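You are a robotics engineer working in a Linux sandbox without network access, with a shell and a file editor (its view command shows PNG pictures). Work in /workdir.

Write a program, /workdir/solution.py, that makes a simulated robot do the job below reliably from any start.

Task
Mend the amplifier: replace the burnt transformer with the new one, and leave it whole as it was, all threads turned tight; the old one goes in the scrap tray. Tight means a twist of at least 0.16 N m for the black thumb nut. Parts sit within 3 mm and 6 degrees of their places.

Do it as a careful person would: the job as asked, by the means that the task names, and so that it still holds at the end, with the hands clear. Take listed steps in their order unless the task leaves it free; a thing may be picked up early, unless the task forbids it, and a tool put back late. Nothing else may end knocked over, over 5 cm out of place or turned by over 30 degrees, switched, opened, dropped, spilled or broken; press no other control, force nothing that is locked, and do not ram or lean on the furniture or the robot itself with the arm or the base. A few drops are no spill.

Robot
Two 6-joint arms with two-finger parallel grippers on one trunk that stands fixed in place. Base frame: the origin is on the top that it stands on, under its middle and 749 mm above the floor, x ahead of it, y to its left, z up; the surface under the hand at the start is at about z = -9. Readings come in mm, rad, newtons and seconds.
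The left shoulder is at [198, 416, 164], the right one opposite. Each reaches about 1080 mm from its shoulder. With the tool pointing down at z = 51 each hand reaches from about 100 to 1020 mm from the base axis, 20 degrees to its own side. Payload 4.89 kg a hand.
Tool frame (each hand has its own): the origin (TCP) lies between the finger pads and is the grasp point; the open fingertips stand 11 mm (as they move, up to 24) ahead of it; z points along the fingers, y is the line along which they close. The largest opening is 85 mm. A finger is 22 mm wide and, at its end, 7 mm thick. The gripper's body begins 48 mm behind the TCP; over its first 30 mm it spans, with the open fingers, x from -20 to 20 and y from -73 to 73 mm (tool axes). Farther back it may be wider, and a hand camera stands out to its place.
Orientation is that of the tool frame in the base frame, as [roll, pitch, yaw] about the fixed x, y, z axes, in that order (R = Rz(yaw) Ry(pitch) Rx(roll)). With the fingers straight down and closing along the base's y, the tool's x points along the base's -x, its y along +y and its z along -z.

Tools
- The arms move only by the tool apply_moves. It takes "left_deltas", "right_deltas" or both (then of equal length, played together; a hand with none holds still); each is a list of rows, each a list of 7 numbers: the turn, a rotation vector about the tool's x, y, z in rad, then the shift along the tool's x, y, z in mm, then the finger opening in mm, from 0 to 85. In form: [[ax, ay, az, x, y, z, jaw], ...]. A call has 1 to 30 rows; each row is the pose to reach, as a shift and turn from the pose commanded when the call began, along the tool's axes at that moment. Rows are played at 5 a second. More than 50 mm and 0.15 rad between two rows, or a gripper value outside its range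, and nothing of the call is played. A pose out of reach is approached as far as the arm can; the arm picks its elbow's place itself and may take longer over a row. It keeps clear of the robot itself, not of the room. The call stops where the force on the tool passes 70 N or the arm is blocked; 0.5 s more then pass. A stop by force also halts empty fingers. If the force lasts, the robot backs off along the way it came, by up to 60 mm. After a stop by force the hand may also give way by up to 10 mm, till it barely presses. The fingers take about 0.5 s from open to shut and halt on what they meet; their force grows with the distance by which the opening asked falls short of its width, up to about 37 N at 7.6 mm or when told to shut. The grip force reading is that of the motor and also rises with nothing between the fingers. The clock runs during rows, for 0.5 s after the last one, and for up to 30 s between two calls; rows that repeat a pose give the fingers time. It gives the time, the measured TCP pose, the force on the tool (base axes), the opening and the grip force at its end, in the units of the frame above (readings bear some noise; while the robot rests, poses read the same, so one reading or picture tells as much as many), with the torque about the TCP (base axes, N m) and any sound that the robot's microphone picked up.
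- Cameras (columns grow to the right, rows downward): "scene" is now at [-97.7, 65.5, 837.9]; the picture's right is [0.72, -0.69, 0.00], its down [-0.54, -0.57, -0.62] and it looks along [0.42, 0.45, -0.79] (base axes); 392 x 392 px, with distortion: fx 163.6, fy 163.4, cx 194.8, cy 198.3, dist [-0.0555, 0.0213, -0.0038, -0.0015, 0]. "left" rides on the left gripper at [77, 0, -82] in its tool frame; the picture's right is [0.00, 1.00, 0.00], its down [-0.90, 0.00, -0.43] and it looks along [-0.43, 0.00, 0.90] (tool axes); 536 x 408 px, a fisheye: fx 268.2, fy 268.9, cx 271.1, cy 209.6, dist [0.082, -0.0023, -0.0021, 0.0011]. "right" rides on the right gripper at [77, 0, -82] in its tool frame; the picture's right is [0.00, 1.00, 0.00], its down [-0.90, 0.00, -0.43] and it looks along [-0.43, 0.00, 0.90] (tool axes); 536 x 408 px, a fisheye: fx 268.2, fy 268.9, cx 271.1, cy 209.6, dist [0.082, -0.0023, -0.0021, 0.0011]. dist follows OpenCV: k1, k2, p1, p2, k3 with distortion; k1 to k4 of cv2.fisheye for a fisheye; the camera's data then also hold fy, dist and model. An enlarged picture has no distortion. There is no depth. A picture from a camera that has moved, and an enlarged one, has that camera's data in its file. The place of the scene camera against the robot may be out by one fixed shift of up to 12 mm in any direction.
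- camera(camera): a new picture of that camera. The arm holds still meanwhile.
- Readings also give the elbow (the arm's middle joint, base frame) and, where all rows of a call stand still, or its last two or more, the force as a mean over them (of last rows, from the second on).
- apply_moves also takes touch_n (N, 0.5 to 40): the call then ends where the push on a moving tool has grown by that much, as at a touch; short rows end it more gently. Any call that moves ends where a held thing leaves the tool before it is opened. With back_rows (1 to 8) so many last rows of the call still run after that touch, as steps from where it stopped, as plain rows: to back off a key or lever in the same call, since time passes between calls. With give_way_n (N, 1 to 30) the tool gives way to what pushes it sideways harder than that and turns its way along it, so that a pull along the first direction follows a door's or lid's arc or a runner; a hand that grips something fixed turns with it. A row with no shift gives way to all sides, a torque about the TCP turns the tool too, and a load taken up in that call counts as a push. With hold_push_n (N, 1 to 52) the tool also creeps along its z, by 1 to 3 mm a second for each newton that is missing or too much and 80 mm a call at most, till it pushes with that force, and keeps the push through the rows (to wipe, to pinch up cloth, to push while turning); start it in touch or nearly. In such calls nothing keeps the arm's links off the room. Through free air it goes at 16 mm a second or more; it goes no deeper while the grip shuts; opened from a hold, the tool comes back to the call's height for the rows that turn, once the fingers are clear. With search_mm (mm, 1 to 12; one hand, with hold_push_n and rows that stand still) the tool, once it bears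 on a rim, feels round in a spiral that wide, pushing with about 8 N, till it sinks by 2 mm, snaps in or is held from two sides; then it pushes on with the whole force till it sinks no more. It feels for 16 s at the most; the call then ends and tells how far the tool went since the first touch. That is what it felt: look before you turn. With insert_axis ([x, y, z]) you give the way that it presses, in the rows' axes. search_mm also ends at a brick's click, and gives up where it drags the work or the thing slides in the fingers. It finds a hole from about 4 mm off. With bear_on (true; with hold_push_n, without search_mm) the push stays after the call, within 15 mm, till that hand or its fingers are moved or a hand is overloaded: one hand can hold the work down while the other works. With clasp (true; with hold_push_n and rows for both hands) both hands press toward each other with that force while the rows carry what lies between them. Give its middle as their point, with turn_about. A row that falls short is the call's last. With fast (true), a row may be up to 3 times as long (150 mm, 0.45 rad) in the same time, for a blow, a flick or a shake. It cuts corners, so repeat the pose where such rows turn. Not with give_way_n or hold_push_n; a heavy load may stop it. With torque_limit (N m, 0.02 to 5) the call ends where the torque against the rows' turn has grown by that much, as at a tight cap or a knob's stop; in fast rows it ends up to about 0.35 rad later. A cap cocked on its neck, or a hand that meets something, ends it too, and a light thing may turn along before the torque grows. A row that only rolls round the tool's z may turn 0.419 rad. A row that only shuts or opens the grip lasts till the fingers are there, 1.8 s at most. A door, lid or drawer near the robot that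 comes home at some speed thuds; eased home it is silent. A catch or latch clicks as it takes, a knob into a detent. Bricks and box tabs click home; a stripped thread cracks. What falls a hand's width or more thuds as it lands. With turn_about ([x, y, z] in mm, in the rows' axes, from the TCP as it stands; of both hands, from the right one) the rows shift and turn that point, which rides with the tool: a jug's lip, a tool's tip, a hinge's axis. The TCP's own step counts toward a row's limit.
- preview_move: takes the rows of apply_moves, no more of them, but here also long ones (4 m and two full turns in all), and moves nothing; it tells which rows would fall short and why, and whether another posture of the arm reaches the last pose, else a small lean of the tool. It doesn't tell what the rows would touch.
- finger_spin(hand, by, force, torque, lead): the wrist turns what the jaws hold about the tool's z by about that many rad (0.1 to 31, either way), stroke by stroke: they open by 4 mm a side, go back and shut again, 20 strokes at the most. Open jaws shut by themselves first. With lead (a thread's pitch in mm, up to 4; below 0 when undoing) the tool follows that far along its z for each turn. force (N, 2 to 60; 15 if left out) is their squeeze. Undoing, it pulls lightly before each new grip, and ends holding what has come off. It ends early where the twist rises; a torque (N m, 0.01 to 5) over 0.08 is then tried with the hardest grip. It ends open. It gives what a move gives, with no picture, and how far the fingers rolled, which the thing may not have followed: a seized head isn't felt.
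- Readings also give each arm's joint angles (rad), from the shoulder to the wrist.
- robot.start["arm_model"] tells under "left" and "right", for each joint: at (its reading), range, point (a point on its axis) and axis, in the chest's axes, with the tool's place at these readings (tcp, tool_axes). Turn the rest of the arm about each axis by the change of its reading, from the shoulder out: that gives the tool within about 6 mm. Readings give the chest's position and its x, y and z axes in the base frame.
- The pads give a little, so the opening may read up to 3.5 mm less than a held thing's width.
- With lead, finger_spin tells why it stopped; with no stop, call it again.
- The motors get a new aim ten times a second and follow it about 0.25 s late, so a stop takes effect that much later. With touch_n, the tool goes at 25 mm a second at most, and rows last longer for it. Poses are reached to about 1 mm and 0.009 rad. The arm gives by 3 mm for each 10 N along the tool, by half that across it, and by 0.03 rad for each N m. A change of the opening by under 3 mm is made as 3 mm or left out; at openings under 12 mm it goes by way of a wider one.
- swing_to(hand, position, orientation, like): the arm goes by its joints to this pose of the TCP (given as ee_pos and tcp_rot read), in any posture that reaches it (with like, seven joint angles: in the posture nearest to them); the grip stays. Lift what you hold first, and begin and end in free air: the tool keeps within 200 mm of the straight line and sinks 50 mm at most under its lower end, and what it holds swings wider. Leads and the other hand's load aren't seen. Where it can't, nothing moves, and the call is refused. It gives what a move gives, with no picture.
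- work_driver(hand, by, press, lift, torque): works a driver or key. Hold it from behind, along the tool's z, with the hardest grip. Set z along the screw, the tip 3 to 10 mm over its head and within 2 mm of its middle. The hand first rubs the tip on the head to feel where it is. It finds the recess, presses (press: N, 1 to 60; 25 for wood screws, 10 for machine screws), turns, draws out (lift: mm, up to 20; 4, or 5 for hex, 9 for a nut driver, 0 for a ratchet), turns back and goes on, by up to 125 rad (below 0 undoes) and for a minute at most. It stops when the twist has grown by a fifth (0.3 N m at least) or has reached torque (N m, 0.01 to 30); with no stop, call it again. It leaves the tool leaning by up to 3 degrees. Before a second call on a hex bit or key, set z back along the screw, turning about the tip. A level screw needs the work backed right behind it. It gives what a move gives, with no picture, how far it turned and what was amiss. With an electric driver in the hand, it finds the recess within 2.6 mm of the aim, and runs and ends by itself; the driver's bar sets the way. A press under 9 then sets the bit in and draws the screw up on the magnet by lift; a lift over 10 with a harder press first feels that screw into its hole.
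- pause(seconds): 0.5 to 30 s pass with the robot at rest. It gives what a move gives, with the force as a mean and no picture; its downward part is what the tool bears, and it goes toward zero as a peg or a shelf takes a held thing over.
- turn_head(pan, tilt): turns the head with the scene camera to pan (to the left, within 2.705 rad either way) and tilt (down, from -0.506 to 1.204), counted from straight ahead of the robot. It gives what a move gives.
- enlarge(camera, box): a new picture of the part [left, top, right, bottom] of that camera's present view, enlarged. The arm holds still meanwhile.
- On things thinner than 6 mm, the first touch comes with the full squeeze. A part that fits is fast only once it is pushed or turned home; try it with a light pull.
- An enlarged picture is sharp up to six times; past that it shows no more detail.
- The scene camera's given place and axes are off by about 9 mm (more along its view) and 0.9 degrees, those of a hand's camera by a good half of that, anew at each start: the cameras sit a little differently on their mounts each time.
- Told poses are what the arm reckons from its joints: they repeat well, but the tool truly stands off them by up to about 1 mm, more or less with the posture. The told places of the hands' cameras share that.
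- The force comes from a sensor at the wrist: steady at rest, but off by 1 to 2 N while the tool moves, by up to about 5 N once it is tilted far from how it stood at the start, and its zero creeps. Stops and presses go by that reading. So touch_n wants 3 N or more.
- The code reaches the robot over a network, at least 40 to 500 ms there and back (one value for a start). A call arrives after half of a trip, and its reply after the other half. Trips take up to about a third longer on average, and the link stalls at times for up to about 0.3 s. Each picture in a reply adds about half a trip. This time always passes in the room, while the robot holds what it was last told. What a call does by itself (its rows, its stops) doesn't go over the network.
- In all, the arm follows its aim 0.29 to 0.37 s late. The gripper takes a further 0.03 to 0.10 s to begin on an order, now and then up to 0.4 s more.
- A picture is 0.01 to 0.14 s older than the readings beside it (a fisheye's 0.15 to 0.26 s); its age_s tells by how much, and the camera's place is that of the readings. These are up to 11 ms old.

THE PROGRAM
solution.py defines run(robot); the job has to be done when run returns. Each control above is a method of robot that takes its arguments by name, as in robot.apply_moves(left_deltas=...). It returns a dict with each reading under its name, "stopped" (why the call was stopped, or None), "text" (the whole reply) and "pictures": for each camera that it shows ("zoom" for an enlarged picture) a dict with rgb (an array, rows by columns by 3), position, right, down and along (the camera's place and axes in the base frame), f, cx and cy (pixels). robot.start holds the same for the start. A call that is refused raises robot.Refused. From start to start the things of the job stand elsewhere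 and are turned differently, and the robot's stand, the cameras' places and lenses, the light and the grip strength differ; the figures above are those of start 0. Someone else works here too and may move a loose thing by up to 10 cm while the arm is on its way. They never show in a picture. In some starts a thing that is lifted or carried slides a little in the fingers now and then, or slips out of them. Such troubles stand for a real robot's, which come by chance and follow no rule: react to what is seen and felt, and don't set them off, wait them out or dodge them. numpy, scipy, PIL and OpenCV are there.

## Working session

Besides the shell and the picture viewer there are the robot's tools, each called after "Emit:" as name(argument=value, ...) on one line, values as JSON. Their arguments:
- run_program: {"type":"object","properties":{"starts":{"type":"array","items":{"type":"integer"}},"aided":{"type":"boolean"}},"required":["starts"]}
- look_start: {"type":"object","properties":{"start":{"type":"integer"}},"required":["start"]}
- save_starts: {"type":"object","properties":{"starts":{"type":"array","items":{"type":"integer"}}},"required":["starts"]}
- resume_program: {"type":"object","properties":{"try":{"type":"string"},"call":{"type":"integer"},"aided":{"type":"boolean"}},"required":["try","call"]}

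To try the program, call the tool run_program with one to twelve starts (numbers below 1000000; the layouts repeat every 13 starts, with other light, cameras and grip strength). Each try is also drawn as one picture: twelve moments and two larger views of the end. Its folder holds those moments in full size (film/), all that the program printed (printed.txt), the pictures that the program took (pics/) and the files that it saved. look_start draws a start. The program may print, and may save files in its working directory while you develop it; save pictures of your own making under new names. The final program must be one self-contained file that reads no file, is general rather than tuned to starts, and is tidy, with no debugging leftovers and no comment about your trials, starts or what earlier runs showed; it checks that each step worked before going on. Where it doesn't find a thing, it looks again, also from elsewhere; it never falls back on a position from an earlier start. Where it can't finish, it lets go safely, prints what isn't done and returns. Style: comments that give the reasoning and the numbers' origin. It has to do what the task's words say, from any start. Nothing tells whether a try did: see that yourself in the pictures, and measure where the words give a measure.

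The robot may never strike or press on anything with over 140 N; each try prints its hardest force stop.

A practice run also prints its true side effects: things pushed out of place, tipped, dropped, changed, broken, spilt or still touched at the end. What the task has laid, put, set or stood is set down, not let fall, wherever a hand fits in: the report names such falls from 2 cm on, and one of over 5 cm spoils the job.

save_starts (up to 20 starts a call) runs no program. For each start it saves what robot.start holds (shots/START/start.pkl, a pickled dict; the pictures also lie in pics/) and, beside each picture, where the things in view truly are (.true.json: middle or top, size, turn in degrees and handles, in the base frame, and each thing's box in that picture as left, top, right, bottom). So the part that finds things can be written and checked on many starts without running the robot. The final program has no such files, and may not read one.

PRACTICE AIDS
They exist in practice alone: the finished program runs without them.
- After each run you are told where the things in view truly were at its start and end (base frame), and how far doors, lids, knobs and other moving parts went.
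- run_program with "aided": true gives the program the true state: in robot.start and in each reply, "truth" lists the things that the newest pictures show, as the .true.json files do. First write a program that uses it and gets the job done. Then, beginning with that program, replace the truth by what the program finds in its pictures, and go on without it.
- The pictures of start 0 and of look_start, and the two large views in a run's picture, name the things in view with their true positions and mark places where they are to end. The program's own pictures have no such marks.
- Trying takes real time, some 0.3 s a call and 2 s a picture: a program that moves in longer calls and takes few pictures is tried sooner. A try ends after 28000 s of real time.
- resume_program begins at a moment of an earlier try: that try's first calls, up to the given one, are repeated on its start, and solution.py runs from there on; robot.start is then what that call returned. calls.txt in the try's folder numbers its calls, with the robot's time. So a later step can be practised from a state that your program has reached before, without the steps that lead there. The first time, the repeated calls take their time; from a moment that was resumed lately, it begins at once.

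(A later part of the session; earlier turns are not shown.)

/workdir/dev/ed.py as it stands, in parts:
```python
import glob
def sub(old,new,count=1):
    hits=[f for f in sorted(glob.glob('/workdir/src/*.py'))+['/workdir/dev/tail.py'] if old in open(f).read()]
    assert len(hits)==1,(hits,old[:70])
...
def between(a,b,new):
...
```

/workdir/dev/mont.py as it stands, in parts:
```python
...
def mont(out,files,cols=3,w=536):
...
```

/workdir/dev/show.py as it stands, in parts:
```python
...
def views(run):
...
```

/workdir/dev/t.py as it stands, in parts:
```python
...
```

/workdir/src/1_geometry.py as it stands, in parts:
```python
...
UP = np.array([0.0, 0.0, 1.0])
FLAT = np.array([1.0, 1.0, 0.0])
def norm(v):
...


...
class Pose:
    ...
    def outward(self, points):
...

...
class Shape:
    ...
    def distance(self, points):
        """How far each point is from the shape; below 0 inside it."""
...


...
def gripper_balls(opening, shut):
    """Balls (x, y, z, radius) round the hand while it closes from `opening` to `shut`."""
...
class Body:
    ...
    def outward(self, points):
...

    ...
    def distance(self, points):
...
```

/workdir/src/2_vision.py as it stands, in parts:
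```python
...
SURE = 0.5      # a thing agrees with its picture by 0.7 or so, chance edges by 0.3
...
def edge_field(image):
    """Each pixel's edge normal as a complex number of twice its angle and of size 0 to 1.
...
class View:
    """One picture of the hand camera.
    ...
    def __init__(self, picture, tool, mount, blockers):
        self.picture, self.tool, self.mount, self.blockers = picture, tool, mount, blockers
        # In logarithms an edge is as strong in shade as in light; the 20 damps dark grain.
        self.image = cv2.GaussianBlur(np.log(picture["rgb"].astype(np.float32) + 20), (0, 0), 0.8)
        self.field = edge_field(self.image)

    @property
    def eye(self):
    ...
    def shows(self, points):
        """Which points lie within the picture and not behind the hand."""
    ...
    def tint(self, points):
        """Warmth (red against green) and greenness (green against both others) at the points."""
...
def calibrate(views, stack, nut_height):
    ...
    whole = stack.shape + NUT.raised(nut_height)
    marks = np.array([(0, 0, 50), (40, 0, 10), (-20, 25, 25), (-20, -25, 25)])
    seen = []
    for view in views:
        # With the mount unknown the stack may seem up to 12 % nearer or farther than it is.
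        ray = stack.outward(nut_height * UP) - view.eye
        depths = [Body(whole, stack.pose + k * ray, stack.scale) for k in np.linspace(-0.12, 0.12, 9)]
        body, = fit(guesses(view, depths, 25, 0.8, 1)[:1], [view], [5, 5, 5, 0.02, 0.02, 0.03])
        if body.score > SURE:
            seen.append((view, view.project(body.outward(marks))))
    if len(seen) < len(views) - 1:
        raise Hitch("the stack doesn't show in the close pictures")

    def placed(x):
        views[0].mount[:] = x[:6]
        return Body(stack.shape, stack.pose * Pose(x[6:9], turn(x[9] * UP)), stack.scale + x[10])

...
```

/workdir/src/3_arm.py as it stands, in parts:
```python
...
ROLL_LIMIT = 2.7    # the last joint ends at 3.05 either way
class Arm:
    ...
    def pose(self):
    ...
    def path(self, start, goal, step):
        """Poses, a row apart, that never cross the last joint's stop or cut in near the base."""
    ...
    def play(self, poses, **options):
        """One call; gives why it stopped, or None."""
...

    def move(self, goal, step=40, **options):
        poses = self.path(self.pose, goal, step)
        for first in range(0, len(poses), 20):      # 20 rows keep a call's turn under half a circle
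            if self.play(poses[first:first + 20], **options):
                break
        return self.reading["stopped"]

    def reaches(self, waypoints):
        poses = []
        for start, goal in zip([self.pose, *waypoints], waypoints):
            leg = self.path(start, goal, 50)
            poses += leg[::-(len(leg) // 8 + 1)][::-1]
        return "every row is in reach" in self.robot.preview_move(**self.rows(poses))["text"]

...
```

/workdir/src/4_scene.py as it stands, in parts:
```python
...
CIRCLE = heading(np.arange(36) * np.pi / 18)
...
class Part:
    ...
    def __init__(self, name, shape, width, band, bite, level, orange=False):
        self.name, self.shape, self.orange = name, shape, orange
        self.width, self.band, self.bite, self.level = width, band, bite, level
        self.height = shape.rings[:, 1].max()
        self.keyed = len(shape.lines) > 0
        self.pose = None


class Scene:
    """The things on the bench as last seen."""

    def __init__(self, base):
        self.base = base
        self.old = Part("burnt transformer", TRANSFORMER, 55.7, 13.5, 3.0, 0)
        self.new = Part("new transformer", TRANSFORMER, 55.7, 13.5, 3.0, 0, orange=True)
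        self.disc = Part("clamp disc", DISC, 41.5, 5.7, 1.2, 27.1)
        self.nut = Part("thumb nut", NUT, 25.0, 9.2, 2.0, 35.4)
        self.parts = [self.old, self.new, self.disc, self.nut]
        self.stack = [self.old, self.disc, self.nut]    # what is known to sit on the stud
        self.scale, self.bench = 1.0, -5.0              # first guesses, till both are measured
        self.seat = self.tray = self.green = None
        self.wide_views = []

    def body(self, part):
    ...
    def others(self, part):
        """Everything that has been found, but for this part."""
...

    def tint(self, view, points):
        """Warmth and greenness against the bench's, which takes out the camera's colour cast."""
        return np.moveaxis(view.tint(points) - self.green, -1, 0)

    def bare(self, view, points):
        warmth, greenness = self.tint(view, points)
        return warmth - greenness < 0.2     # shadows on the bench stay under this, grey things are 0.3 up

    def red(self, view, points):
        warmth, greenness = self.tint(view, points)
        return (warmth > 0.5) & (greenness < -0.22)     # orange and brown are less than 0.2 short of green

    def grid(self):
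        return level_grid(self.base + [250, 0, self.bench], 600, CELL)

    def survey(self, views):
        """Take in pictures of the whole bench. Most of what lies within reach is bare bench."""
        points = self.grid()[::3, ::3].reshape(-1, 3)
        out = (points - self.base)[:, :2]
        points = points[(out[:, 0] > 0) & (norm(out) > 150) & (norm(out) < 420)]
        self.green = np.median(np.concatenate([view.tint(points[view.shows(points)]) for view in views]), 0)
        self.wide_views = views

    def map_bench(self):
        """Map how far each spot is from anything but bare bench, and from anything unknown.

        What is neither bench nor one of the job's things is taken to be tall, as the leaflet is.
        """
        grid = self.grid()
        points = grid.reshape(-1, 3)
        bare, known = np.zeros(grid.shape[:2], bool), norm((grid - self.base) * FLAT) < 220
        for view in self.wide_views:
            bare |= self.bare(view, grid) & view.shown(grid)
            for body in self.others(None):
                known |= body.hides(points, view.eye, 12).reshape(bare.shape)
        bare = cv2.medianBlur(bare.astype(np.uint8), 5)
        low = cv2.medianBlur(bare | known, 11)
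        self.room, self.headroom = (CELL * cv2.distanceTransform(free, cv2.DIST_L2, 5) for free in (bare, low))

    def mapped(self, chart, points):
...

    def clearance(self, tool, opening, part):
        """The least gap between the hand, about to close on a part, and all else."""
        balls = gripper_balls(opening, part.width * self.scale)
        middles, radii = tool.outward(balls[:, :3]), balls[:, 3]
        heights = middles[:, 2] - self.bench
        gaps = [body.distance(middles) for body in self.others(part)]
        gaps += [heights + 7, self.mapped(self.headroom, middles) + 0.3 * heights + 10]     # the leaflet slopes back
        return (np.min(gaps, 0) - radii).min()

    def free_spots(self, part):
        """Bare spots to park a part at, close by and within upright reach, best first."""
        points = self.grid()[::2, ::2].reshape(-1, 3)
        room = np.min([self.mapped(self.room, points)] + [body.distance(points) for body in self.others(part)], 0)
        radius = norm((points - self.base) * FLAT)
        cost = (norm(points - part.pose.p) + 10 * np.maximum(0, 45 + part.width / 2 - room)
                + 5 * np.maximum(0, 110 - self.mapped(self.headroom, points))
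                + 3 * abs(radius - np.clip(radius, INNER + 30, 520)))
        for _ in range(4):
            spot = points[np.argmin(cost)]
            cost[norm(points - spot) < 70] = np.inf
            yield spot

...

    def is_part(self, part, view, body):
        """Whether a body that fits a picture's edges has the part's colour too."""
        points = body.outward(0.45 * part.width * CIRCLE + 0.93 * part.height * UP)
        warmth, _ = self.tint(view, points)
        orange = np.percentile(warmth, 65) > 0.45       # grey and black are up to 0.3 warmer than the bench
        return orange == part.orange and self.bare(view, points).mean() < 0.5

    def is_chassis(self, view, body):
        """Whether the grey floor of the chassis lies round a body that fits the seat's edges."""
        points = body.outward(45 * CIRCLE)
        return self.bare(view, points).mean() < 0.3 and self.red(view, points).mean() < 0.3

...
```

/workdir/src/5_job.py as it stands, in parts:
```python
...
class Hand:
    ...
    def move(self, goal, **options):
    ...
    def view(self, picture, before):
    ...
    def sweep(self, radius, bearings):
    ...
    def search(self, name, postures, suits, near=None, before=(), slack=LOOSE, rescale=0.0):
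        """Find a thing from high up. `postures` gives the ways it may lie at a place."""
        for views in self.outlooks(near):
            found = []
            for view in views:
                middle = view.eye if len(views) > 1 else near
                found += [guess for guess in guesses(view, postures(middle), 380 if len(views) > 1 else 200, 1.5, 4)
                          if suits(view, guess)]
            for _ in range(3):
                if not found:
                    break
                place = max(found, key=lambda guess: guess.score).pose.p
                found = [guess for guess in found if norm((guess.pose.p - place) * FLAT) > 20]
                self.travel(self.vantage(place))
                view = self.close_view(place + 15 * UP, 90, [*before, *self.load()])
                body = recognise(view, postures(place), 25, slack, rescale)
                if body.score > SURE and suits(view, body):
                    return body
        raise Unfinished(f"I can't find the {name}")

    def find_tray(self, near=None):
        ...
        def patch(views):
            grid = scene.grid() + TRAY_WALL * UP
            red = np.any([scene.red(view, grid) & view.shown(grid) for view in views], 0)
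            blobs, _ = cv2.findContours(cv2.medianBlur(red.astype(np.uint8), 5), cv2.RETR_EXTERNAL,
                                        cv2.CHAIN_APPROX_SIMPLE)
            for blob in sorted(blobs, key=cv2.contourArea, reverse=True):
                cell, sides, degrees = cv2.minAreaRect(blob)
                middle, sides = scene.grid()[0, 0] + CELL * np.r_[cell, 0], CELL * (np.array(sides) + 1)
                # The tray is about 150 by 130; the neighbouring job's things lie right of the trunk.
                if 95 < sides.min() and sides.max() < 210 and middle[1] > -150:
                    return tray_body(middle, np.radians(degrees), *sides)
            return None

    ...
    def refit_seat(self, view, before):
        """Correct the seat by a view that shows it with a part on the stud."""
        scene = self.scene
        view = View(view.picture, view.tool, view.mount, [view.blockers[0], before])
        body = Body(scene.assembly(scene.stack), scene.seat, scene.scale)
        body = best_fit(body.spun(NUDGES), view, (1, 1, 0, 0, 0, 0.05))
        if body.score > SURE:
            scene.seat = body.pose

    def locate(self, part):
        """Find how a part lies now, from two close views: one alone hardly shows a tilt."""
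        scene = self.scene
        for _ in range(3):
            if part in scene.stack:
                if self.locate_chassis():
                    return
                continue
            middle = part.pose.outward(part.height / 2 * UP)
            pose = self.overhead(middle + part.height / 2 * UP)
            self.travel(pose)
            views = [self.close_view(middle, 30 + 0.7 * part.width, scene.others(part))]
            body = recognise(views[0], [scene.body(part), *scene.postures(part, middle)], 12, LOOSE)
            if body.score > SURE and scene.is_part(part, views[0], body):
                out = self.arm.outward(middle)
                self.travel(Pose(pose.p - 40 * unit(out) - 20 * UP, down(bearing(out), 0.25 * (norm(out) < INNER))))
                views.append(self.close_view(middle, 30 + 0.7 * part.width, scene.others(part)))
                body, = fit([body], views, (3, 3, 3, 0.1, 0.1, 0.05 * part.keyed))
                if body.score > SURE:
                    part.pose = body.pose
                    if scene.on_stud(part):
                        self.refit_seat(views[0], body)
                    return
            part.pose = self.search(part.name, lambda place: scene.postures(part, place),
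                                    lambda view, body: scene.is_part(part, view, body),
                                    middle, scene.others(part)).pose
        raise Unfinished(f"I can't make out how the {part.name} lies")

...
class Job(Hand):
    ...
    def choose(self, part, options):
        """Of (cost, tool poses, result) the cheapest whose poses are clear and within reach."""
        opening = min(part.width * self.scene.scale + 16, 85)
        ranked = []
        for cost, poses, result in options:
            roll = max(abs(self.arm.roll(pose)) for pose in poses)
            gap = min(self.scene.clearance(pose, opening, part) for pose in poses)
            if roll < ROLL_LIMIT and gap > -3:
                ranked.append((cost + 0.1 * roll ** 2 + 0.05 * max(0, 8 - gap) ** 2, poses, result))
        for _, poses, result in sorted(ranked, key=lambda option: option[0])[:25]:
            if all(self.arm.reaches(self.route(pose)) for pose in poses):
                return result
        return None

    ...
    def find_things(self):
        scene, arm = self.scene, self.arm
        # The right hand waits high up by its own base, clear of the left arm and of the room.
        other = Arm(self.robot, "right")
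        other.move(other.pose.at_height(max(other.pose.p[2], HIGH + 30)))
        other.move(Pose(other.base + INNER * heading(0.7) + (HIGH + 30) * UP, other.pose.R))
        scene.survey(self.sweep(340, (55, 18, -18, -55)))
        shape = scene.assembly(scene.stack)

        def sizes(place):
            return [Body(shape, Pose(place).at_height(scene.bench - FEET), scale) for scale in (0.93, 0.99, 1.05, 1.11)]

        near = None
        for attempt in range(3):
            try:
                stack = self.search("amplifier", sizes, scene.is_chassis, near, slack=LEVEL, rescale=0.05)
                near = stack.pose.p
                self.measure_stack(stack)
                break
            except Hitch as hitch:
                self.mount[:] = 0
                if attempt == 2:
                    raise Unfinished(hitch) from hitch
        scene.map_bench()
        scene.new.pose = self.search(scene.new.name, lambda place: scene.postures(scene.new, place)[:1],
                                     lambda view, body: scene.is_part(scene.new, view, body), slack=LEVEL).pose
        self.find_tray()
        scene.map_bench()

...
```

Emit:
run_program(starts=[2,7,11,4], aided=true)

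```text
start 2: the program ran to its end; ended at 507 s after 245 calls; force stops 0; side effects: none; picture: runs/015_start2/film.png
truly, at the start (base frame, mm): amplifier chassis middle [286.0, 495.0, 23.0], turned -72.0 degrees; new transformer middle [179.0, 273.0, 11.0], turned 28.0 degrees; clamp disc middle [277.0, 548.0, 39.0], turned -72.0 degrees; black thumb nut middle [277.0, 548.0, 50.0], turned -72.0 degrees; burnt transformer middle [281.0, 537.0, 21.0], turned -72.0 degrees; scrap tray top [169.0, 104.0, 1.0], turned 90.0 degrees; scrap tray middle [169.0, 104.0, 9.0], turned -90.0 degrees; amplifier leaflet middle [552.0, 371.0, 129.0], turned -93.0 degrees
truly, at the end (base frame, mm): amplifier chassis middle [285.0, 494.0, 23.0], turned -71.0 degrees; new transformer middle [199.0, 708.0, 11.0], turned -90.0 degrees; clamp disc middle [399.0, 653.0, 2.0], turned -74.0 degrees; black thumb nut middle [280.0, 678.0, 4.0], turned 126.0 degrees; burnt transformer middle [166.0, 103.0, 15.0], turned 135.0 degrees; scrap tray top [169.0, 104.0, 1.0], turned 90.0 degrees; dimmer switch middle [242.0, -465.0, 26.0], turned -80.0 degrees; blue battery middle [242.0, -540.0, 15.0], turned -84.0 degrees
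 in <genexpr>
    return max((fit([start], [view], slack, rescale)[0] for start in starts), key=lambda body: body.score)
                ~~~^^^^^^^^^^^^^^^^^^^^^^^^^^^^^^^^^
  File "solution.py", line 1447, in fit
    for v in views: _views[v.n]['fits'] = [_plain(b) for b in r]; _views[v.n]['mount'] = v.mount.copy()
                           ^^^
AttributeError: 'View' object has no attribute 'n'

start 7: the program ran to its end; ended at 308 s after 137 calls; force stops 0; side effects: none; picture: runs/015_start7/film.png
truly, at the start (base frame, mm): amplifier chassis middle [484.0, 511.0, 25.0], turned 163.0 degrees; new transformer middle [383.0, 280.0, 12.0], turned -46.0 degrees; clamp disc middle [536.0, 486.0, 42.0], turned 163.0 degrees; black thumb nut middle [536.0, 486.0, 55.0], turned 24.0 degrees; burnt transformer middle [525.0, 489.0, 23.0], turned 163.0 degrees; scrap tray top [246.0, 80.0, 2.0], turned 24.0 degrees; scrap tray middle [246.0, 80.0, 10.0], turned -156.0 degrees; amplifier leaflet middle [641.0, 166.0, 123.0], turned -137.0 degrees
truly, at the end (base frame, mm): amplifier chassis middle [484.0, 511.0, 25.0], turned 163.0 degrees; new transformer middle [383.0, 280.0, 12.0], turned -46.0 degrees; clamp disc middle [511.0, 675.0, 2.0], turned 175.0 degrees; black thumb nut middle [486.0, 355.0, 5.0], turned -165.0 degrees; burnt transformer middle [525.0, 490.0, 23.0], turned 164.0 degrees; scrap tray top [246.0, 80.0, 2.0], turned 24.0 degrees; amplifier leaflet middle [641.0, 166.0, 123.0], turned -137.0 degrees
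 in <genexpr>
    return max((fit([start], [view], slack, rescale)[0] for start in starts), key=lambda body: body.score)
                ~~~^^^^^^^^^^^^^^^^^^^^^^^^^^^^^^^^^
  File "solution.py", line 1447, in fit
    for v in views: _views[v.n]['fits'] = [_plain(b) for b in r]; _views[v.n]['mount'] = v.mount.copy()
                           ^^^
AttributeError: 'View' object has no attribute 'n'

start 11: the program ran to its end; ended at 491 s after 304 calls; force stops 0; side effects: none; picture: runs/015_start11/film.png
truly, at the start (base frame, mm): amplifier chassis middle [243.0, 598.0, 22.0], turned -36.0 degrees; new transformer middle [301.0, 396.0, 10.0], turned -11.0 degrees; clamp disc middle [206.0, 635.0, 37.0], turned -36.0 degrees; black thumb nut middle [206.0, 635.0, 48.0], turned -36.0 degrees; burnt transformer middle [215.0, 629.0, 20.0], turned -36.0 degrees; scrap tray top [125.0, 244.0, 1.0], turned -153.0 degrees; scrap tray middle [125.0, 244.0, 9.0], turned 27.0 degrees
truly, at the end (base frame, mm): amplifier chassis middle [242.0, 598.0, 22.0], turned -36.0 degrees; new transformer middle [189.0, 805.0, 10.0], turned -90.0 degrees; clamp disc middle [294.0, 757.0, 1.0], turned -45.0 degrees; black thumb nut middle [126.0, 733.0, 4.0], turned -11.0 degrees; burnt transformer middle [123.0, 243.0, 14.0], turned 150.0 degrees; scrap tray top [125.0, 244.0, 1.0], turned -153.0 degrees; dimmer switch middle [254.0, -525.0, 26.0], turned -78.0 degrees
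 in <genexpr>
    return max((fit([start], [view], slack, rescale)[0] for start in starts), key=lambda body: body.score)
                ~~~^^^^^^^^^^^^^^^^^^^^^^^^^^^^^^^^^
  File "solution.py", line 1447, in fit
    for v in views: _views[v.n]['fits'] = [_plain(b) for b in r]; _views[v.n]['mount'] = v.mount.copy()
                           ^^^
AttributeError: 'View' object has no attribute 'n'

start 4: the program ran to its end; ended at 50 s after 25 calls; force stops 0; side effects: none; picture: runs/015_start4/film.png
truly, at the start (base frame, mm): amplifier chassis middle [475.0, 475.0, 24.0], turned -139.0 degrees; new transformer middle [397.0, 250.0, 11.0], turned -98.0 degrees; clamp disc middle [522.0, 504.0, 39.0], turned -139.0 degrees; black thumb nut middle [522.0, 504.0, 50.0], turned -139.0 degrees; burnt transformer middle [513.0, 497.0, 21.0], turned -139.0 degrees; scrap tray top [287.0, 124.0, 1.0], turned 37.0 degrees; amplifier leaflet middle [589.0, 164.0, 123.0], turned -134.0 degrees; scrap tray middle [287.0, 124.0, 9.0], turned -143.0 degrees
truly, at the end (base frame, mm): amplifier chassis middle [475.0, 475.0, 24.0], turned -139.0 degrees; new transformer middle [397.0, 250.0, 11.0], turned -98.0 degrees; clamp disc middle [522.0, 504.0, 39.0], turned -139.0 degrees; black thumb nut middle [522.0, 504.0, 50.0], turned -139.0 degrees; burnt transformer middle [513.0, 497.0, 21.0], turned -139.0 degrees; scrap tray top [287.0, 124.0, 1.0], turned 37.0 degrees
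Stopped: row 1 steps farther than a row can; nothing moved. Not done: finding the things, taking off the nut, taking off the disc, scrapping the burnt transformer, fitting the new transformer, putting the disc back, tightening the nut.
```

```bash
cd /workdir && ./py - <<'E'
from ed import *
between('''    def move(self, goal, step=40''','''    def reaches(''','''    def move(self, goal, step=40, **options):
        # Calls of 20 rows turn by less than half a circle. Each is planned from where the last one ended.
        for _ in range(len(self.path(self.pose, goal, step)) // 18 + 2):
            poses = self.path(self.pose, goal, step)
            if self.play(poses[:20], **options) or len(poses) <= 20:
                break
        return self.reading["stopped"]

''')
sub('''        view = View(view.picture, view.tool, view.mount, [view.blockers[0], before])
''','''        view.blockers[1:] = [before]
''')
E
./build; ./lg 015_start7 | sed -n '/scrap/,/Trace/p' | head -20
```

```text
1475 solution.py
 278.4 > scrap burnt
 278.4 < choose [-4.5 0.0 24.0 y-0.0 t154.8]
 282.7 fit (V28) ([535.7 486.9 8.1 y163.0 t0.0] s1.074 q0.83)
 291.7 < take [-5.1 0.7 23.8 y-0.5 t155.1] s1.071 q0.81 w/s 55.85
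 294.8 !! Hitch the burnt transformer slipped out of the fingers
 294.8 > let_go
 301.1 recognise V30 [535.7 487.9 8.0 y164.1 t0.7] s1.074 q0.87
 304.2 fit (V30 V31) ([535.9 487.5 8.1 y163.8 t0.1] s1.074 q0.86)
 304.2 > withdraw
 304.2 > let_go
 308.2 Traceback (most recent call last):
 ("scrapping the burnt transformer", lambda: self.achieve(scene.old, scene.in_tray, self.scrap)),
 ~~~~~~~~~~~~^^^^^^^^^^^^^^^^^^^^^^^^^^^^^^^^^^^^^^
 File "solution.py", line 1417, in g
 try: r = f(self, *a, **k)
 ~^^^^^^^^^^^^^^^
 File "solution.py", line 1319, in achieve
 self.locate(part)
 ~~~~~~~~~~~^^^^^^
 File "solution.py", line 1417, in g
```

Emit:
run_program(starts=[7,4], aided=true)

```text
start 7: the program ran to its end; ended at 626 s after 299 calls; force stops 0; side effects: none; picture: runs/016_start7/film.png
truly, at the start (base frame, mm): amplifier chassis middle [484.0, 511.0, 25.0], turned 163.0 degrees; new transformer middle [383.0, 280.0, 12.0], turned -46.0 degrees; clamp disc middle [536.0, 486.0, 42.0], turned 163.0 degrees; black thumb nut middle [536.0, 486.0, 55.0], turned 24.0 degrees; burnt transformer middle [525.0, 489.0, 23.0], turned 163.0 degrees; scrap tray top [246.0, 80.0, 2.0], turned 24.0 degrees; scrap tray middle [246.0, 80.0, 10.0], turned -156.0 degrees; amplifier leaflet middle [641.0, 166.0, 123.0], turned -137.0 degrees
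truly, at the end (base frame, mm): amplifier chassis middle [484.0, 510.0, 25.0], turned 163.0 degrees; new transformer middle [525.0, 488.0, 23.0], turned 163.0 degrees; clamp disc middle [536.0, 485.0, 42.0], turned 151.0 degrees; black thumb nut middle [536.0, 485.0, 54.0], turned 91.0 degrees; burnt transformer middle [245.0, 82.0, 16.0], turned 135.0 degrees; scrap tray top [246.0, 80.0, 2.0], turned 24.0 degrees; amplifier leaflet middle [641.0, 166.0, 123.0], turned -137.0 degrees
The amplifier is mended and the burnt transformer is in the scrap tray.

start 4: the program ran to its end; ended at 129 s after 65 calls; force stops 0; side effects: none; picture: runs/016_start4/film.png
truly, at the start (base frame, mm): amplifier chassis middle [475.0, 475.0, 24.0], turned -139.0 degrees; new transformer middle [397.0, 250.0, 11.0], turned -98.0 degrees; clamp disc middle [522.0, 504.0, 39.0], turned -139.0 degrees; black thumb nut middle [522.0, 504.0, 50.0], turned -139.0 degrees; burnt transformer middle [513.0, 497.0, 21.0], turned -139.0 degrees; scrap tray top [287.0, 124.0, 1.0], turned 37.0 degrees; amplifier leaflet middle [589.0, 164.0, 123.0], turned -134.0 degrees; scrap tray middle [287.0, 124.0, 9.0], turned -143.0 degrees
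truly, at the end (base frame, mm): amplifier chassis middle [475.0, 475.0, 24.0], turned -139.0 degrees; new transformer middle [397.0, 250.0, 11.0], turned -98.0 degrees; clamp disc middle [522.0, 504.0, 39.0], turned -139.0 degrees; black thumb nut middle [522.0, 504.0, 50.0], turned -139.0 degrees; burnt transformer middle [513.0, 497.0, 21.0], turned -139.0 degrees; scrap tray top [287.0, 124.0, 1.0], turned 37.0 degrees
Stopped: I can't find the amplifier. Not done: finding the things, taking off the nut, taking off the disc, scrapping the burnt transformer, fitting the new transformer, putting the disc back, tightening the nut.
```

```bash
cd /workdir && ./lg 016_start7 | grep "find_things\|spin"; ./lg 016_start7 230 | sed -n '/build_in new/,$p' | grep -v "recognise\|choose\| fit "; ./lg 016_start4 | head -20; ./py dev/show.py 016_start4 4 400 0 1 2 4
```

```text
 87.6 < find_things [536.2 486.8 7.9 y163.0 t0.0] 1.08 [-2.65 1.06 -2.32] [-0.4 0.21 0.65] bench -2.46 nut [ 0.02 0.02 37.13]
 106.4 ~ finger_spin fingers rolled: -15.184 | strokes: 6 (536.00 486.60 75.50) (0.10 0.90 -0.10) 39.30
 171.3 ~ finger_spin fingers rolled: -9.425 | strokes: 4 | stopped: it has come off its thread and is still held (535.20 486.10 82.00) (-0.30 0.70 -0.10) 26.40
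 482.1 ~ finger_spin fingers rolled: 18.326 | strokes: 7 (536.00 485.70 73.80) (-0.20 0.20 0.20) 40.50
 545.1 ~ finger_spin fingers rolled: 14.783 | strokes: 7 | stopped: the twist at the wrist rose to the torque asked for (536.00 485.90 71.00) (0.00 0.10 0.30) 39.30
 324.6 > build_in new
 340.9 < take [0.6 -0.3 21.6 y0.1 t179.9] s1.070 q0.87 w/s 55.81
 347.1 < locate_chassis True [536.8 486.7 7.4 y163.0 t0.0]
 347.1 < check_hold [0.6 -0.3 21.6 y0.1 t179.9] s1.070 q0.87 world [509.0 447.1 63.2 y162.9 t0.2]
 352.6 > slide_on
 356.6 < check_hold [0.6 -0.3 21.6 y0.1 t179.9] s1.070 q0.87 world [536.9 486.4 18.1 y163.0 t0.3]
 356.6 < refit_seat [536.2 486.4 7.4 y162.9 t0.0]
 361.3 ~ R6 TOUCH (536.70 485.70 30.30) (0.20 1.50 -2.10) 60.00
 363.2 < lower 1.35
 363.2 < check_hold [0.7 -0.0 21.6 y0.0 t179.9] s1.070 q0.87 world [536.0 486.0 8.7 y163.1 t0.1]
 372.7 < refit_seat [536.0 486.6 7.4 y162.9 t0.0]
 372.7 < locate [536.1 486.1 8.3 y163.1 t0.1] TRUE [525.0, 489.0, 23.0] y163.0 t0 z[8.0, 37.0]
 378.4 < locate [430.7 364.5 -2.6 y-0.0 t0.3] TRUE [430.0, 364.0, 2.0] y149.0 t0 z[-2.0, 7.0]
 378.4 > build_in clamp
 387.5 < take [0.0 -0.2 22.4 y-157.6 t179.6] s1.074 q0.82 w/s 41.77
 389.0 !! Hitch the clamp disc slipped out of the fingers
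 389.0 > let_go
 397.7 < locate [429.7 365.3 -3.1 y-0.0 t0.2] TRUE [429.0, 365.0, 2.0] y152.0 t0 z[-2.0, 7.0]
 397.7 > build_in clamp
 409.0 < take [0.4 0.2 22.4 y-157.6 t179.6] s1.078 q0.81 w/s 41.30
 409.0 ~ R2 the held thing left the tool (429.40 365.30 85.70) (0.00 0.60 0.00) 35.20
 410.5 !! Hitch the clamp disc slipped out of the fingers
 410.5 > let_go
 419.0 < locate [428.5 367.1 -2.3 y0.0 t0.3] TRUE [428.0, 366.0, 2.0] y150.0 t0 z[-2.0, 7.0]
 419.0 > build_in clamp
 430.4 < take [-0.3 -0.1 22.3 y-157.8 t179.9] s1.073 q0.82 w/s 41.30
 433.9 < locate_chassis True [536.0 485.6 8.3 y162.6 t0.0]
 433.9 < check_hold [0.0 -0.4 21.9 y-157.8 t179.7] s1.073 q0.76 world [503.3 521.6 63.2 y2.1 t0.1]
 440.3 > slide_on
 443.7 ~ R6 TOUCH (535.90 486.00 59.90) (-0.70 0.50 0.70) 44.40
 445.6 < lower 0.53
 445.6 < check_hold [0.0 -0.4 21.9 y-157.8 t179.7] s1.073 q0.76 world [536.0 485.6 38.0 y1.5 t0.3]
 454.0 < refit_seat [535.8 486.1 8.3 y162.8 t0.0]
 454.0 < locate [535.7 486.0 38.2 y-0.0 t1.3] TRUE [536.0, 485.0, 42.0] y151.0 t0 z[37.0, 46.0]
 460.1 < locate [510.2 348.6 -2.1 y-0.0 t0.3] TRUE [510.0, 348.0, 5.0] y-166.0 t0 z[-2.0, 12.0]
 460.1 > build_in thumb
 469.7 < take [0.4 0.1 25.3 y-157.4 t179.9] s1.075 q0.65 w/s 25.02
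 473.9 < locate_chassis True [536.2 486.0 8.2 y162.8 t0.0]
 473.9 < check_hold [0.6 -0.1 24.7 y-157.4 t179.1] s1.075 q0.64 world [504.3 520.7 64.4 y1.5 t1.0]
 480.3 > screw_on
 480.3 ~ R6 TOUCH (536.10 486.10 77.10) (-0.20 0.50 1.30) 26.90
 482.1 < lower 1.06
 482.1 ~ finger_spin fingers rolled: 18.326 | strokes: 7 (536.00 485.70 73.80) (-0.20 0.20 0.20) 40.50
 545.1 ~ finger_spin fingers rolled: 14.783 | strokes: 7 | stopped: the twist at the wrist rose to the torque asked for (536.00 485.90 71.00) (0.00 0.10 0.30) 39.30
 621.3 < refit_seat [536.5 486.0 8.2 y162.3 t0.0]
 621.3 < locate [536.8 486.2 45.2 y-49.1 t0.8] TRUE [536.0, 485.0, 54.0] y91.0 t0 z[46.0, 61.0]
 621.3 > withdraw
 621.3 > let_go
 625.8 END cpu 44 views 69
 12.9 > search amplifier .
 24.6 recognise V4 [527.2 503.3 4.6 y-139.4 t0.0] s1.004 q0.85
 31.6 ~ apply_moves left hand out of reach, approached as far as the arm can: row 4 (row 4: the arm would meet the robot's body; short by 10.0 mm and 0.035 rad) (-64.80 7
 33.1 ~ apply_moves left hand out of reach, approached as far as the arm can: row 1 (row 1: the arm would meet the robot's body; short by 22.0 mm and 0.052 rad) (-64.50 7
 34.0 recognise V5 [-163.0 -33.6 4.6 y35.0 t0.0] s0.921 q0.04
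 61.1 recognise V11 [528.1 502.0 4.6 y-139.4 t0.0] s1.004 q0.85
 67.8 ~ apply_moves left hand out of reach, approached as far as the arm can: row 4 (row 4: the arm would meet the robot's body; short by 10.0 mm and 0.035 rad) (-65.70 7
 69.5 ~ apply_moves left hand out of reach, approached as far as the arm can: row 1 (row 1: the arm would meet the robot's body; short by 22.0 mm and 0.07 rad) (-65.50 75
 70.5 recognise V12 [-149.3 -14.8 4.6 y-67.0 t0.0] s0.922 q0.05
 78.9 recognise V13 [528.9 504.8 4.6 y-139.3 t0.0] s1.003 q0.86
 106.6 recognise V19 [527.6 503.0 4.6 y-139.5 t0.0] s1.004 q0.85
 113.3 ~ apply_moves left hand out of reach, approached as far as the arm can: row 4 (row 4: the arm would meet the robot's body; short by 12.0 mm and 0.035 rad) (-56.80 
 114.8 ~ apply_moves left hand out of reach, approached as far as the arm can: row 1 (row 1: the arm would meet the robot's body; short by 22.0 mm and 0.052 rad) (-56.60 
 115.8 recognise V20 [-130.2 -87.6 4.6 y21.0 t0.0] s1.002 q0.05
 115.8 ~ apply_moves left hand out of reach, approached as far as the arm can: row 17 (row 17: joint 1 at its end (1 is at the shoulder); short by 19.0 mm and 0.07 rad) (
 121.9 ~ apply_moves left hand out of reach, approached as far as the arm can: row 1 (row 1: joint 1 at its end (1 is at the shoulder); short by 34.0 mm and 0.122 rad) (-
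 122.8 ~ apply_moves left hand out of reach, approached as far as the arm can: row 1 (row 1: joint 1 at its end (1 is at the shoulder); short by 34.0 mm and 0.122 rad) (-
 123.8 recognise V21 [-207.4 793.7 4.6 y49.1 t0.0] s0.993 q0.04
 123.8 !! Unfinished I can't find the amplifier
 123.8 > withdraw
```

```bash
cd /workdir && cat > /tmp/t6.py <<'E'
from show import *
ims=[]
for run in sys.argv[1:]:
    V=views(run); sc=Scene(np.array([60,420,0.])); W=[V[i] for i in range(4)]; sc.survey(W); print(sc.green)
    v=V[4]; b=v.fits[0]; w,g=sc.tint(v,b.outward(45*CIRCLE)); print(np.percentile(w-g,[10,30,50,90]))
    for v in (W[1],V[4]):
        c=np.log(cv2.GaussianBlur(v.picture['rgb'].astype(np.float32),(0,0),1.2)+8); d=(c[...,0]-c[...,1]-sc.green[0])-(c[...,1]-(c[...,0]+c[...,2])/2-sc.green[1])
        ims+=[v.picture['rgb'][:,:,::-1].copy(),cv2.applyColorMap(np.clip((d+.1)/.6*255,0,255).astype(np.uint8),cv2.COLORMAP_JET)]
mont('/tmp/a.png',ims,4,400)
E
./py /tmp/t6.py 016_start4
```

```text
[-0.11  0.13]
[0.17 0.17 0.18 0.19]
```

View /tmp/a.png

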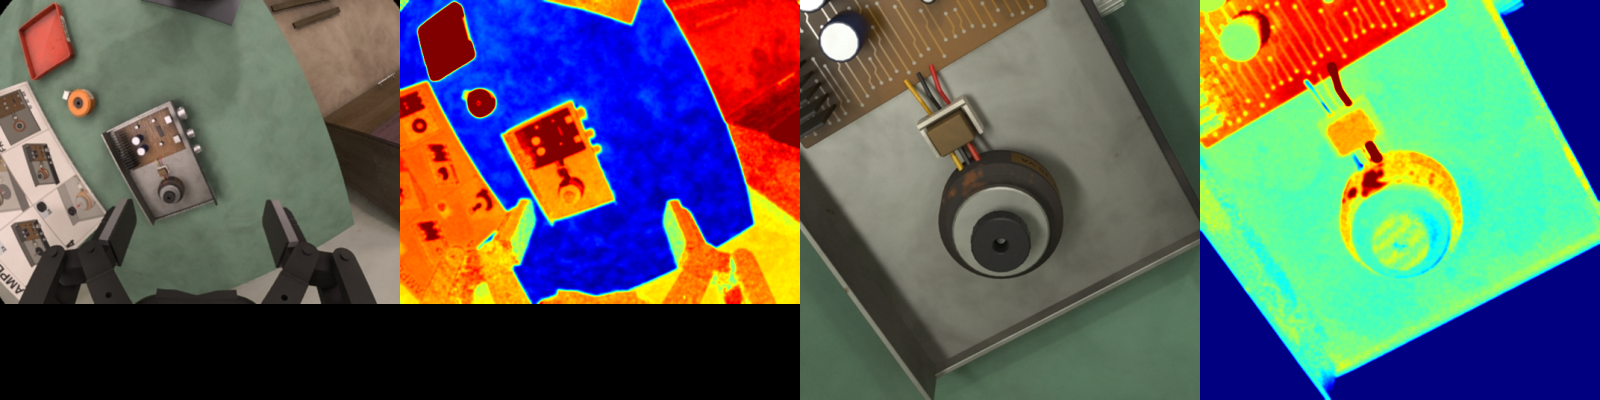

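```bash
cd /workdir && ./py - <<'E'
from ed import *
between('''    def tint(self, view, points):''','''    def bare(''','''    def tint(self, view, points):
        """Warmth and greenness against the bench's in the same wide view: the colour cast varies.

        Most of what lies in front of the arm is bare bench; once there is a map, it tells where.
        """
        if view.bench_tint is None:
            spots = self.grid()[::3, ::3].reshape(-1, 3)
            spots = spots[self.workable(spots, 450) & view.shows(spots)]
            if self.room is not None and (self.mapped(self.room, spots) > 15).sum() > 50:
                spots = spots[self.mapped(self.room, spots) > 15]
            view.bench_tint = np.median(view.tint(spots), 0) if len(spots) else self.wide_views[0].bench_tint
        return np.moveaxis(view.tint(points) - view.bench_tint, -1, 0)

''')
between('''    def survey(self, views):''','''    def map_bench(''','''    def workable(self, points, reach=750):
        """Which points lie where this job's things can be: before the left arm, clear of its base."""
        out = (points - self.base) * FLAT
        return (out[..., 0] > -60) & (norm(out) > 120) & (norm(out) < reach) & (points[..., 1] > -150)

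''')
sub("self.seat = self.tray = self.green = None","self.seat = self.tray = self.room = self.headroom = None")
sub("        self.field = edge_field(self.image)\n","        self.field = edge_field(self.image)\n        self.bench_tint = None\n")
sub("scene.survey(self.sweep(340, (55, 18, -18, -55)))","scene.wide_views = self.sweep(340, (55, 18, -18, -55))")
sub("return warmth - greenness < 0.2     #","return warmth - greenness < 0.18    #")
between('''    def is_part(self''','''    def is_chassis(''','''    def is_part(self, part, view, body):
        """Whether a body that fits a wide view's edges has the part's colour too."""
        points = body.outward(0.35 * part.width * CIRCLE + part.height * UP)
        return self.bare(view, points).mean() < 0.5 and part.matches(view, body)

''')
sub('''        self.pose = None

''','''        self.pose = None

    def matches(self, view, body):
        """Only the new transformer's winding is much warmer than its hub, by 0.4 or more."""
        if not self.keyed:
            return True
        winding, hub = (view.tint(body.outward(radius * CIRCLE + 25 * UP))[:, 0] for radius in (25, 7.5))
        return (np.percentile(winding, 60) - np.median(hub) > 0.25) == self.orange

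''')
sub("if body.score > SURE and suits(view, body):","if body.score > SURE:")
sub("if suits(view, guess)]","if self.scene.workable(guess.pose.p) and suits(view, guess)]")
sub("scene.is_part(part, views[0], body)","part.matches(views[0], body)")
sub('''                # The tray is about 150 by 130; the neighbouring job's things lie right of the trunk.
                if 95 < sides.min() and sides.max() < 210 and middle[1] > -150:''','''                if 95 < sides.min() and sides.max() < 210 and scene.workable(middle):   # it is about 150 by 130''')
between('''    def clearance(self''','''    def free_spots(''','''    def clearance(self, tool, opening, part):
        """The least gaps from the hand, about to close on a part, to known and to unknown things."""
        balls = gripper_balls(opening, part.width * self.scale)
        middles, radii = tool.outward(balls[:, :3]), balls[:, 3]
        heights = middles[:, 2] - self.bench
        known = np.min([body.distance(middles) for body in self.others(part)] + [heights + 2], 0)
        unknown = self.mapped(self.headroom, middles) + 0.3 * heights   # the leaflet slopes back that much
        return (known - radii).min(), (unknown - radii).min()

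''')
sub('''            gap = min(self.scene.clearance(pose, opening, part) for pose in poses)
            if roll < ROLL_LIMIT and gap > -3:
                ranked.append((cost + 0.1 * roll ** 2 + 0.05 * max(0, 8 - gap) ** 2, poses, result))''','''            known, unknown = np.min([self.scene.clearance(pose, opening, part) for pose in poses], 0)
            if roll < ROLL_LIMIT and known > -2:
                cost += 0.1 * roll ** 2 + max(0, 3 - known) + 0.2 * max(0, 10 - unknown)
                ranked.append((cost, poses, result))''')
E
./build
```

```text
1487 solution.py
```

Emit:
run_program(starts=[0,1,2,3,4,5], aided=true)

```text
start 0: the program ran to its end; ended at 1280 s after 469 calls; force stops 0; side effects: none; picture: runs/017_start0/film.png
truly, at the start (base frame, mm): amplifier chassis middle [290.0, 542.0, 17.0], turned -123.0 degrees; new transformer middle [226.0, 273.0, 5.0], turned 106.0 degrees; clamp disc middle [326.0, 582.0, 32.0], turned -123.0 degrees; black thumb nut middle [326.0, 582.0, 44.0], turned 154.0 degrees; burnt transformer middle [320.0, 573.0, 14.0], turned -123.0 degrees; scrap tray top [343.0, 117.0, -5.0], turned 105.0 degrees; scrap tray middle [343.0, 117.0, 3.0], turned -75.0 degrees
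truly, at the end (base frame, mm): amplifier chassis middle [290.0, 542.0, 17.0], turned -123.0 degrees; new transformer middle [320.0, 574.0, 14.0], turned -122.0 degrees; clamp disc middle [325.0, 583.0, 32.0], turned -77.0 degrees; black thumb nut middle [398.0, 685.0, -2.0], turned -42.0 degrees; burnt transformer middle [342.0, 117.0, 9.0], turned 150.0 degrees; scrap tray top [343.0, 117.0, -5.0], turned 105.0 degrees; amplifier leaflet middle [572.0, 341.0, 116.0], turned -80.0 degrees; dimmer switch middle [334.0, -481.0, 20.0], turned -75.0 degrees
Stopped: 6 goes at the thumb nut failed: the thumb nut is no longer where it was. Not done: tightening the nut.

start 1: the program ran to its end; ended at 108 s after 61 calls; force stops 0; side effects: none; picture: runs/017_start1/film.png
truly, at the start (base frame, mm): amplifier chassis middle [527.0, 436.0, 22.0], turned -116.0 degrees; new transformer middle [425.0, 289.0, 10.0], turned 139.0 degrees; clamp disc middle [556.0, 478.0, 36.0], turned -116.0 degrees; black thumb nut middle [556.0, 478.0, 47.0], turned -116.0 degrees; burnt transformer middle [552.0, 468.0, 19.0], turned -116.0 degrees; scrap tray top [206.0, 94.0, 1.0], turned 62.0 degrees; amplifier leaflet middle [583.0, 80.0, 127.0], turned -132.0 degrees; scrap tray middle [206.0, 94.0, 10.0], turned -118.0 degrees
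truly, at the end (base frame, mm): amplifier chassis middle [527.0, 436.0, 22.0], turned -116.0 degrees; new transformer middle [425.0, 289.0, 10.0], turned 139.0 degrees; clamp disc middle [556.0, 478.0, 36.0], turned -116.0 degrees; black thumb nut middle [556.0, 478.0, 47.0], turned -116.0 degrees; burnt transformer middle [552.0, 468.0, 19.0], turned -116.0 degrees; scrap tray top [206.0, 94.0, 1.0], turned 62.0 degrees; scrap tray middle [206.0, 94.0, 10.0], turned -118.0 degrees
Stopped: I can't find the new transformer. Not done: finding the things, taking off the nut, taking off the disc, scrapping the burnt transformer, fitting the new transformer, putting the disc back, tightening the nut.

start 2: the program ran to its end; ended at 1661 s after 483 calls; force stops 0; side effects: none; picture: runs/017_start2/film.png
truly, at the start (base frame, mm): amplifier chassis middle [286.0, 495.0, 23.0], turned -72.0 degrees; new transformer middle [179.0, 273.0, 11.0], turned 28.0 degrees; clamp disc middle [277.0, 548.0, 39.0], turned -72.0 degrees; black thumb nut middle [277.0, 548.0, 50.0], turned -72.0 degrees; burnt transformer middle [281.0, 537.0, 21.0], turned -72.0 degrees; scrap tray top [169.0, 104.0, 1.0], turned 90.0 degrees; scrap tray middle [169.0, 104.0, 9.0], turned -90.0 degrees; amplifier leaflet middle [552.0, 371.0, 129.0], turned -93.0 degrees
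truly, at the end (base frame, mm): amplifier chassis middle [280.0, 492.0, 23.0], turned -69.0 degrees; new transformer middle [273.0, 535.0, 21.0], turned -70.0 degrees; clamp disc middle [269.0, 545.0, 39.0], turned -78.0 degrees; black thumb nut middle [271.0, 678.0, 4.0], turned -146.0 degrees; burnt transformer middle [168.0, 105.0, 15.0], turned 135.0 degrees; scrap tray top [169.0, 104.0, 1.0], turned 90.0 degrees; dimmer switch middle [242.0, -465.0, 26.0], turned -80.0 degrees; amplifier leaflet middle [552.0, 371.0, 129.0], turned -93.0 degrees; blue battery middle [242.0, -540.0, 15.0], turned -84.0 degrees
Stopped: 6 goes at the thumb nut failed: it didn't end up in its place. Not done: tightening the nut.

start 3: the program ran to its end; ended at 1640 s after 434 calls; force stops 0; side effects: none; picture: runs/017_start3/film.png
truly, at the start (base frame, mm): amplifier chassis middle [202.0, 623.0, 25.0], turned -84.0 degrees; new transformer middle [454.0, 556.0, 12.0], turned 124.0 degrees; clamp disc middle [205.0, 680.0, 41.0], turned -84.0 degrees; black thumb nut middle [205.0, 680.0, 54.0], turned 29.0 degrees; burnt transformer middle [206.0, 668.0, 22.0], turned -84.0 degrees; scrap tray top [152.0, 202.0, 2.0], turned 96.0 degrees; amplifier leaflet middle [614.0, 334.0, 127.0], turned -96.0 degrees
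truly, at the end (base frame, mm): amplifier chassis middle [200.0, 623.0, 25.0], turned -84.0 degrees; new transformer middle [204.0, 669.0, 22.0], turned -84.0 degrees; clamp disc middle [203.0, 680.0, 41.0], turned -99.0 degrees; black thumb nut middle [174.0, 804.0, 5.0], turned -90.0 degrees; burnt transformer middle [149.0, 204.0, 16.0], turned 150.0 degrees; scrap tray top [152.0, 202.0, 2.0], turned 96.0 degrees; dimmer switch middle [251.0, -394.0, 26.0], turned -85.0 degrees; blue battery middle [245.0, -469.0, 15.0], turned -89.0 degrees; lantern deck middle [366.0, -514.0, 17.0], turned -80.0 degrees; blue battery middle [239.0, -539.0, 15.0], turned 77.0 degrees
Stopped: 6 goes at the thumb nut failed: it didn't end up in its place. Not done: tightening the nut.

start 4: the program ran to its end; ended at 107 s after 68 calls; force stops 0; side effects: none; picture: runs/017_start4/film.png
truly, at the start (base frame, mm): amplifier chassis middle [475.0, 475.0, 24.0], turned -139.0 degrees; new transformer middle [397.0, 250.0, 11.0], turned -98.0 degrees; clamp disc middle [522.0, 504.0, 39.0], turned -139.0 degrees; black thumb nut middle [522.0, 504.0, 50.0], turned -139.0 degrees; burnt transformer middle [513.0, 497.0, 21.0], turned -139.0 degrees; scrap tray top [287.0, 124.0, 1.0], turned 37.0 degrees; amplifier leaflet middle [589.0, 164.0, 123.0], turned -134.0 degrees; scrap tray middle [287.0, 124.0, 9.0], turned -143.0 degrees
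truly, at the end (base frame, mm): amplifier chassis middle [475.0, 475.0, 24.0], turned -139.0 degrees; new transformer middle [397.0, 250.0, 11.0], turned -98.0 degrees; clamp disc middle [522.0, 504.0, 39.0], turned -139.0 degrees; black thumb nut middle [522.0, 504.0, 50.0], turned -139.0 degrees; burnt transformer middle [513.0, 497.0, 21.0], turned -139.0 degrees; scrap tray top [287.0, 124.0, 1.0], turned 37.0 degrees; scrap tray middle [287.0, 124.0, 9.0], turned -143.0 degrees
Stopped: I can't find the new transformer. Not done: finding the things, taking off the nut, taking off the disc, scrapping the burnt transformer, fitting the new transformer, putting the disc back, tightening the nut.

start 5: the program ran to its end; ended at 1672 s after 499 calls; force stops 0; side effects: none; picture: runs/017_start5/film.png
truly, at the start (base frame, mm): amplifier chassis middle [458.0, 522.0, 25.0], turned -87.0 degrees; new transformer middle [229.0, 356.0, 12.0], turned -88.0 degrees; clamp disc middle [464.0, 579.0, 41.0], turned -87.0 degrees; black thumb nut middle [464.0, 579.0, 54.0], turned 94.0 degrees; burnt transformer middle [465.0, 568.0, 22.0], turned -87.0 degrees; scrap tray top [282.0, 122.0, 2.0], turned -135.0 degrees; amplifier leaflet middle [591.0, 167.0, 127.0], turned -134.0 degrees; scrap tray middle [282.0, 122.0, 10.0], turned 45.0 degrees
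truly, at the end (base frame, mm): amplifier chassis middle [454.0, 522.0, 25.0], turned -85.0 degrees; new transformer middle [458.0, 568.0, 22.0], turned -85.0 degrees; clamp disc middle [456.0, 579.0, 41.0], turned -34.0 degrees; black thumb nut middle [453.0, 708.0, 5.0], turned -33.0 degrees; burnt transformer middle [280.0, 121.0, 16.0], turned 150.0 degrees; scrap tray top [282.0, 122.0, 2.0], turned -135.0 degrees
Stopped: 6 goes at the thumb nut failed: it didn't end up in its place. Not done: tightening the nut.
```

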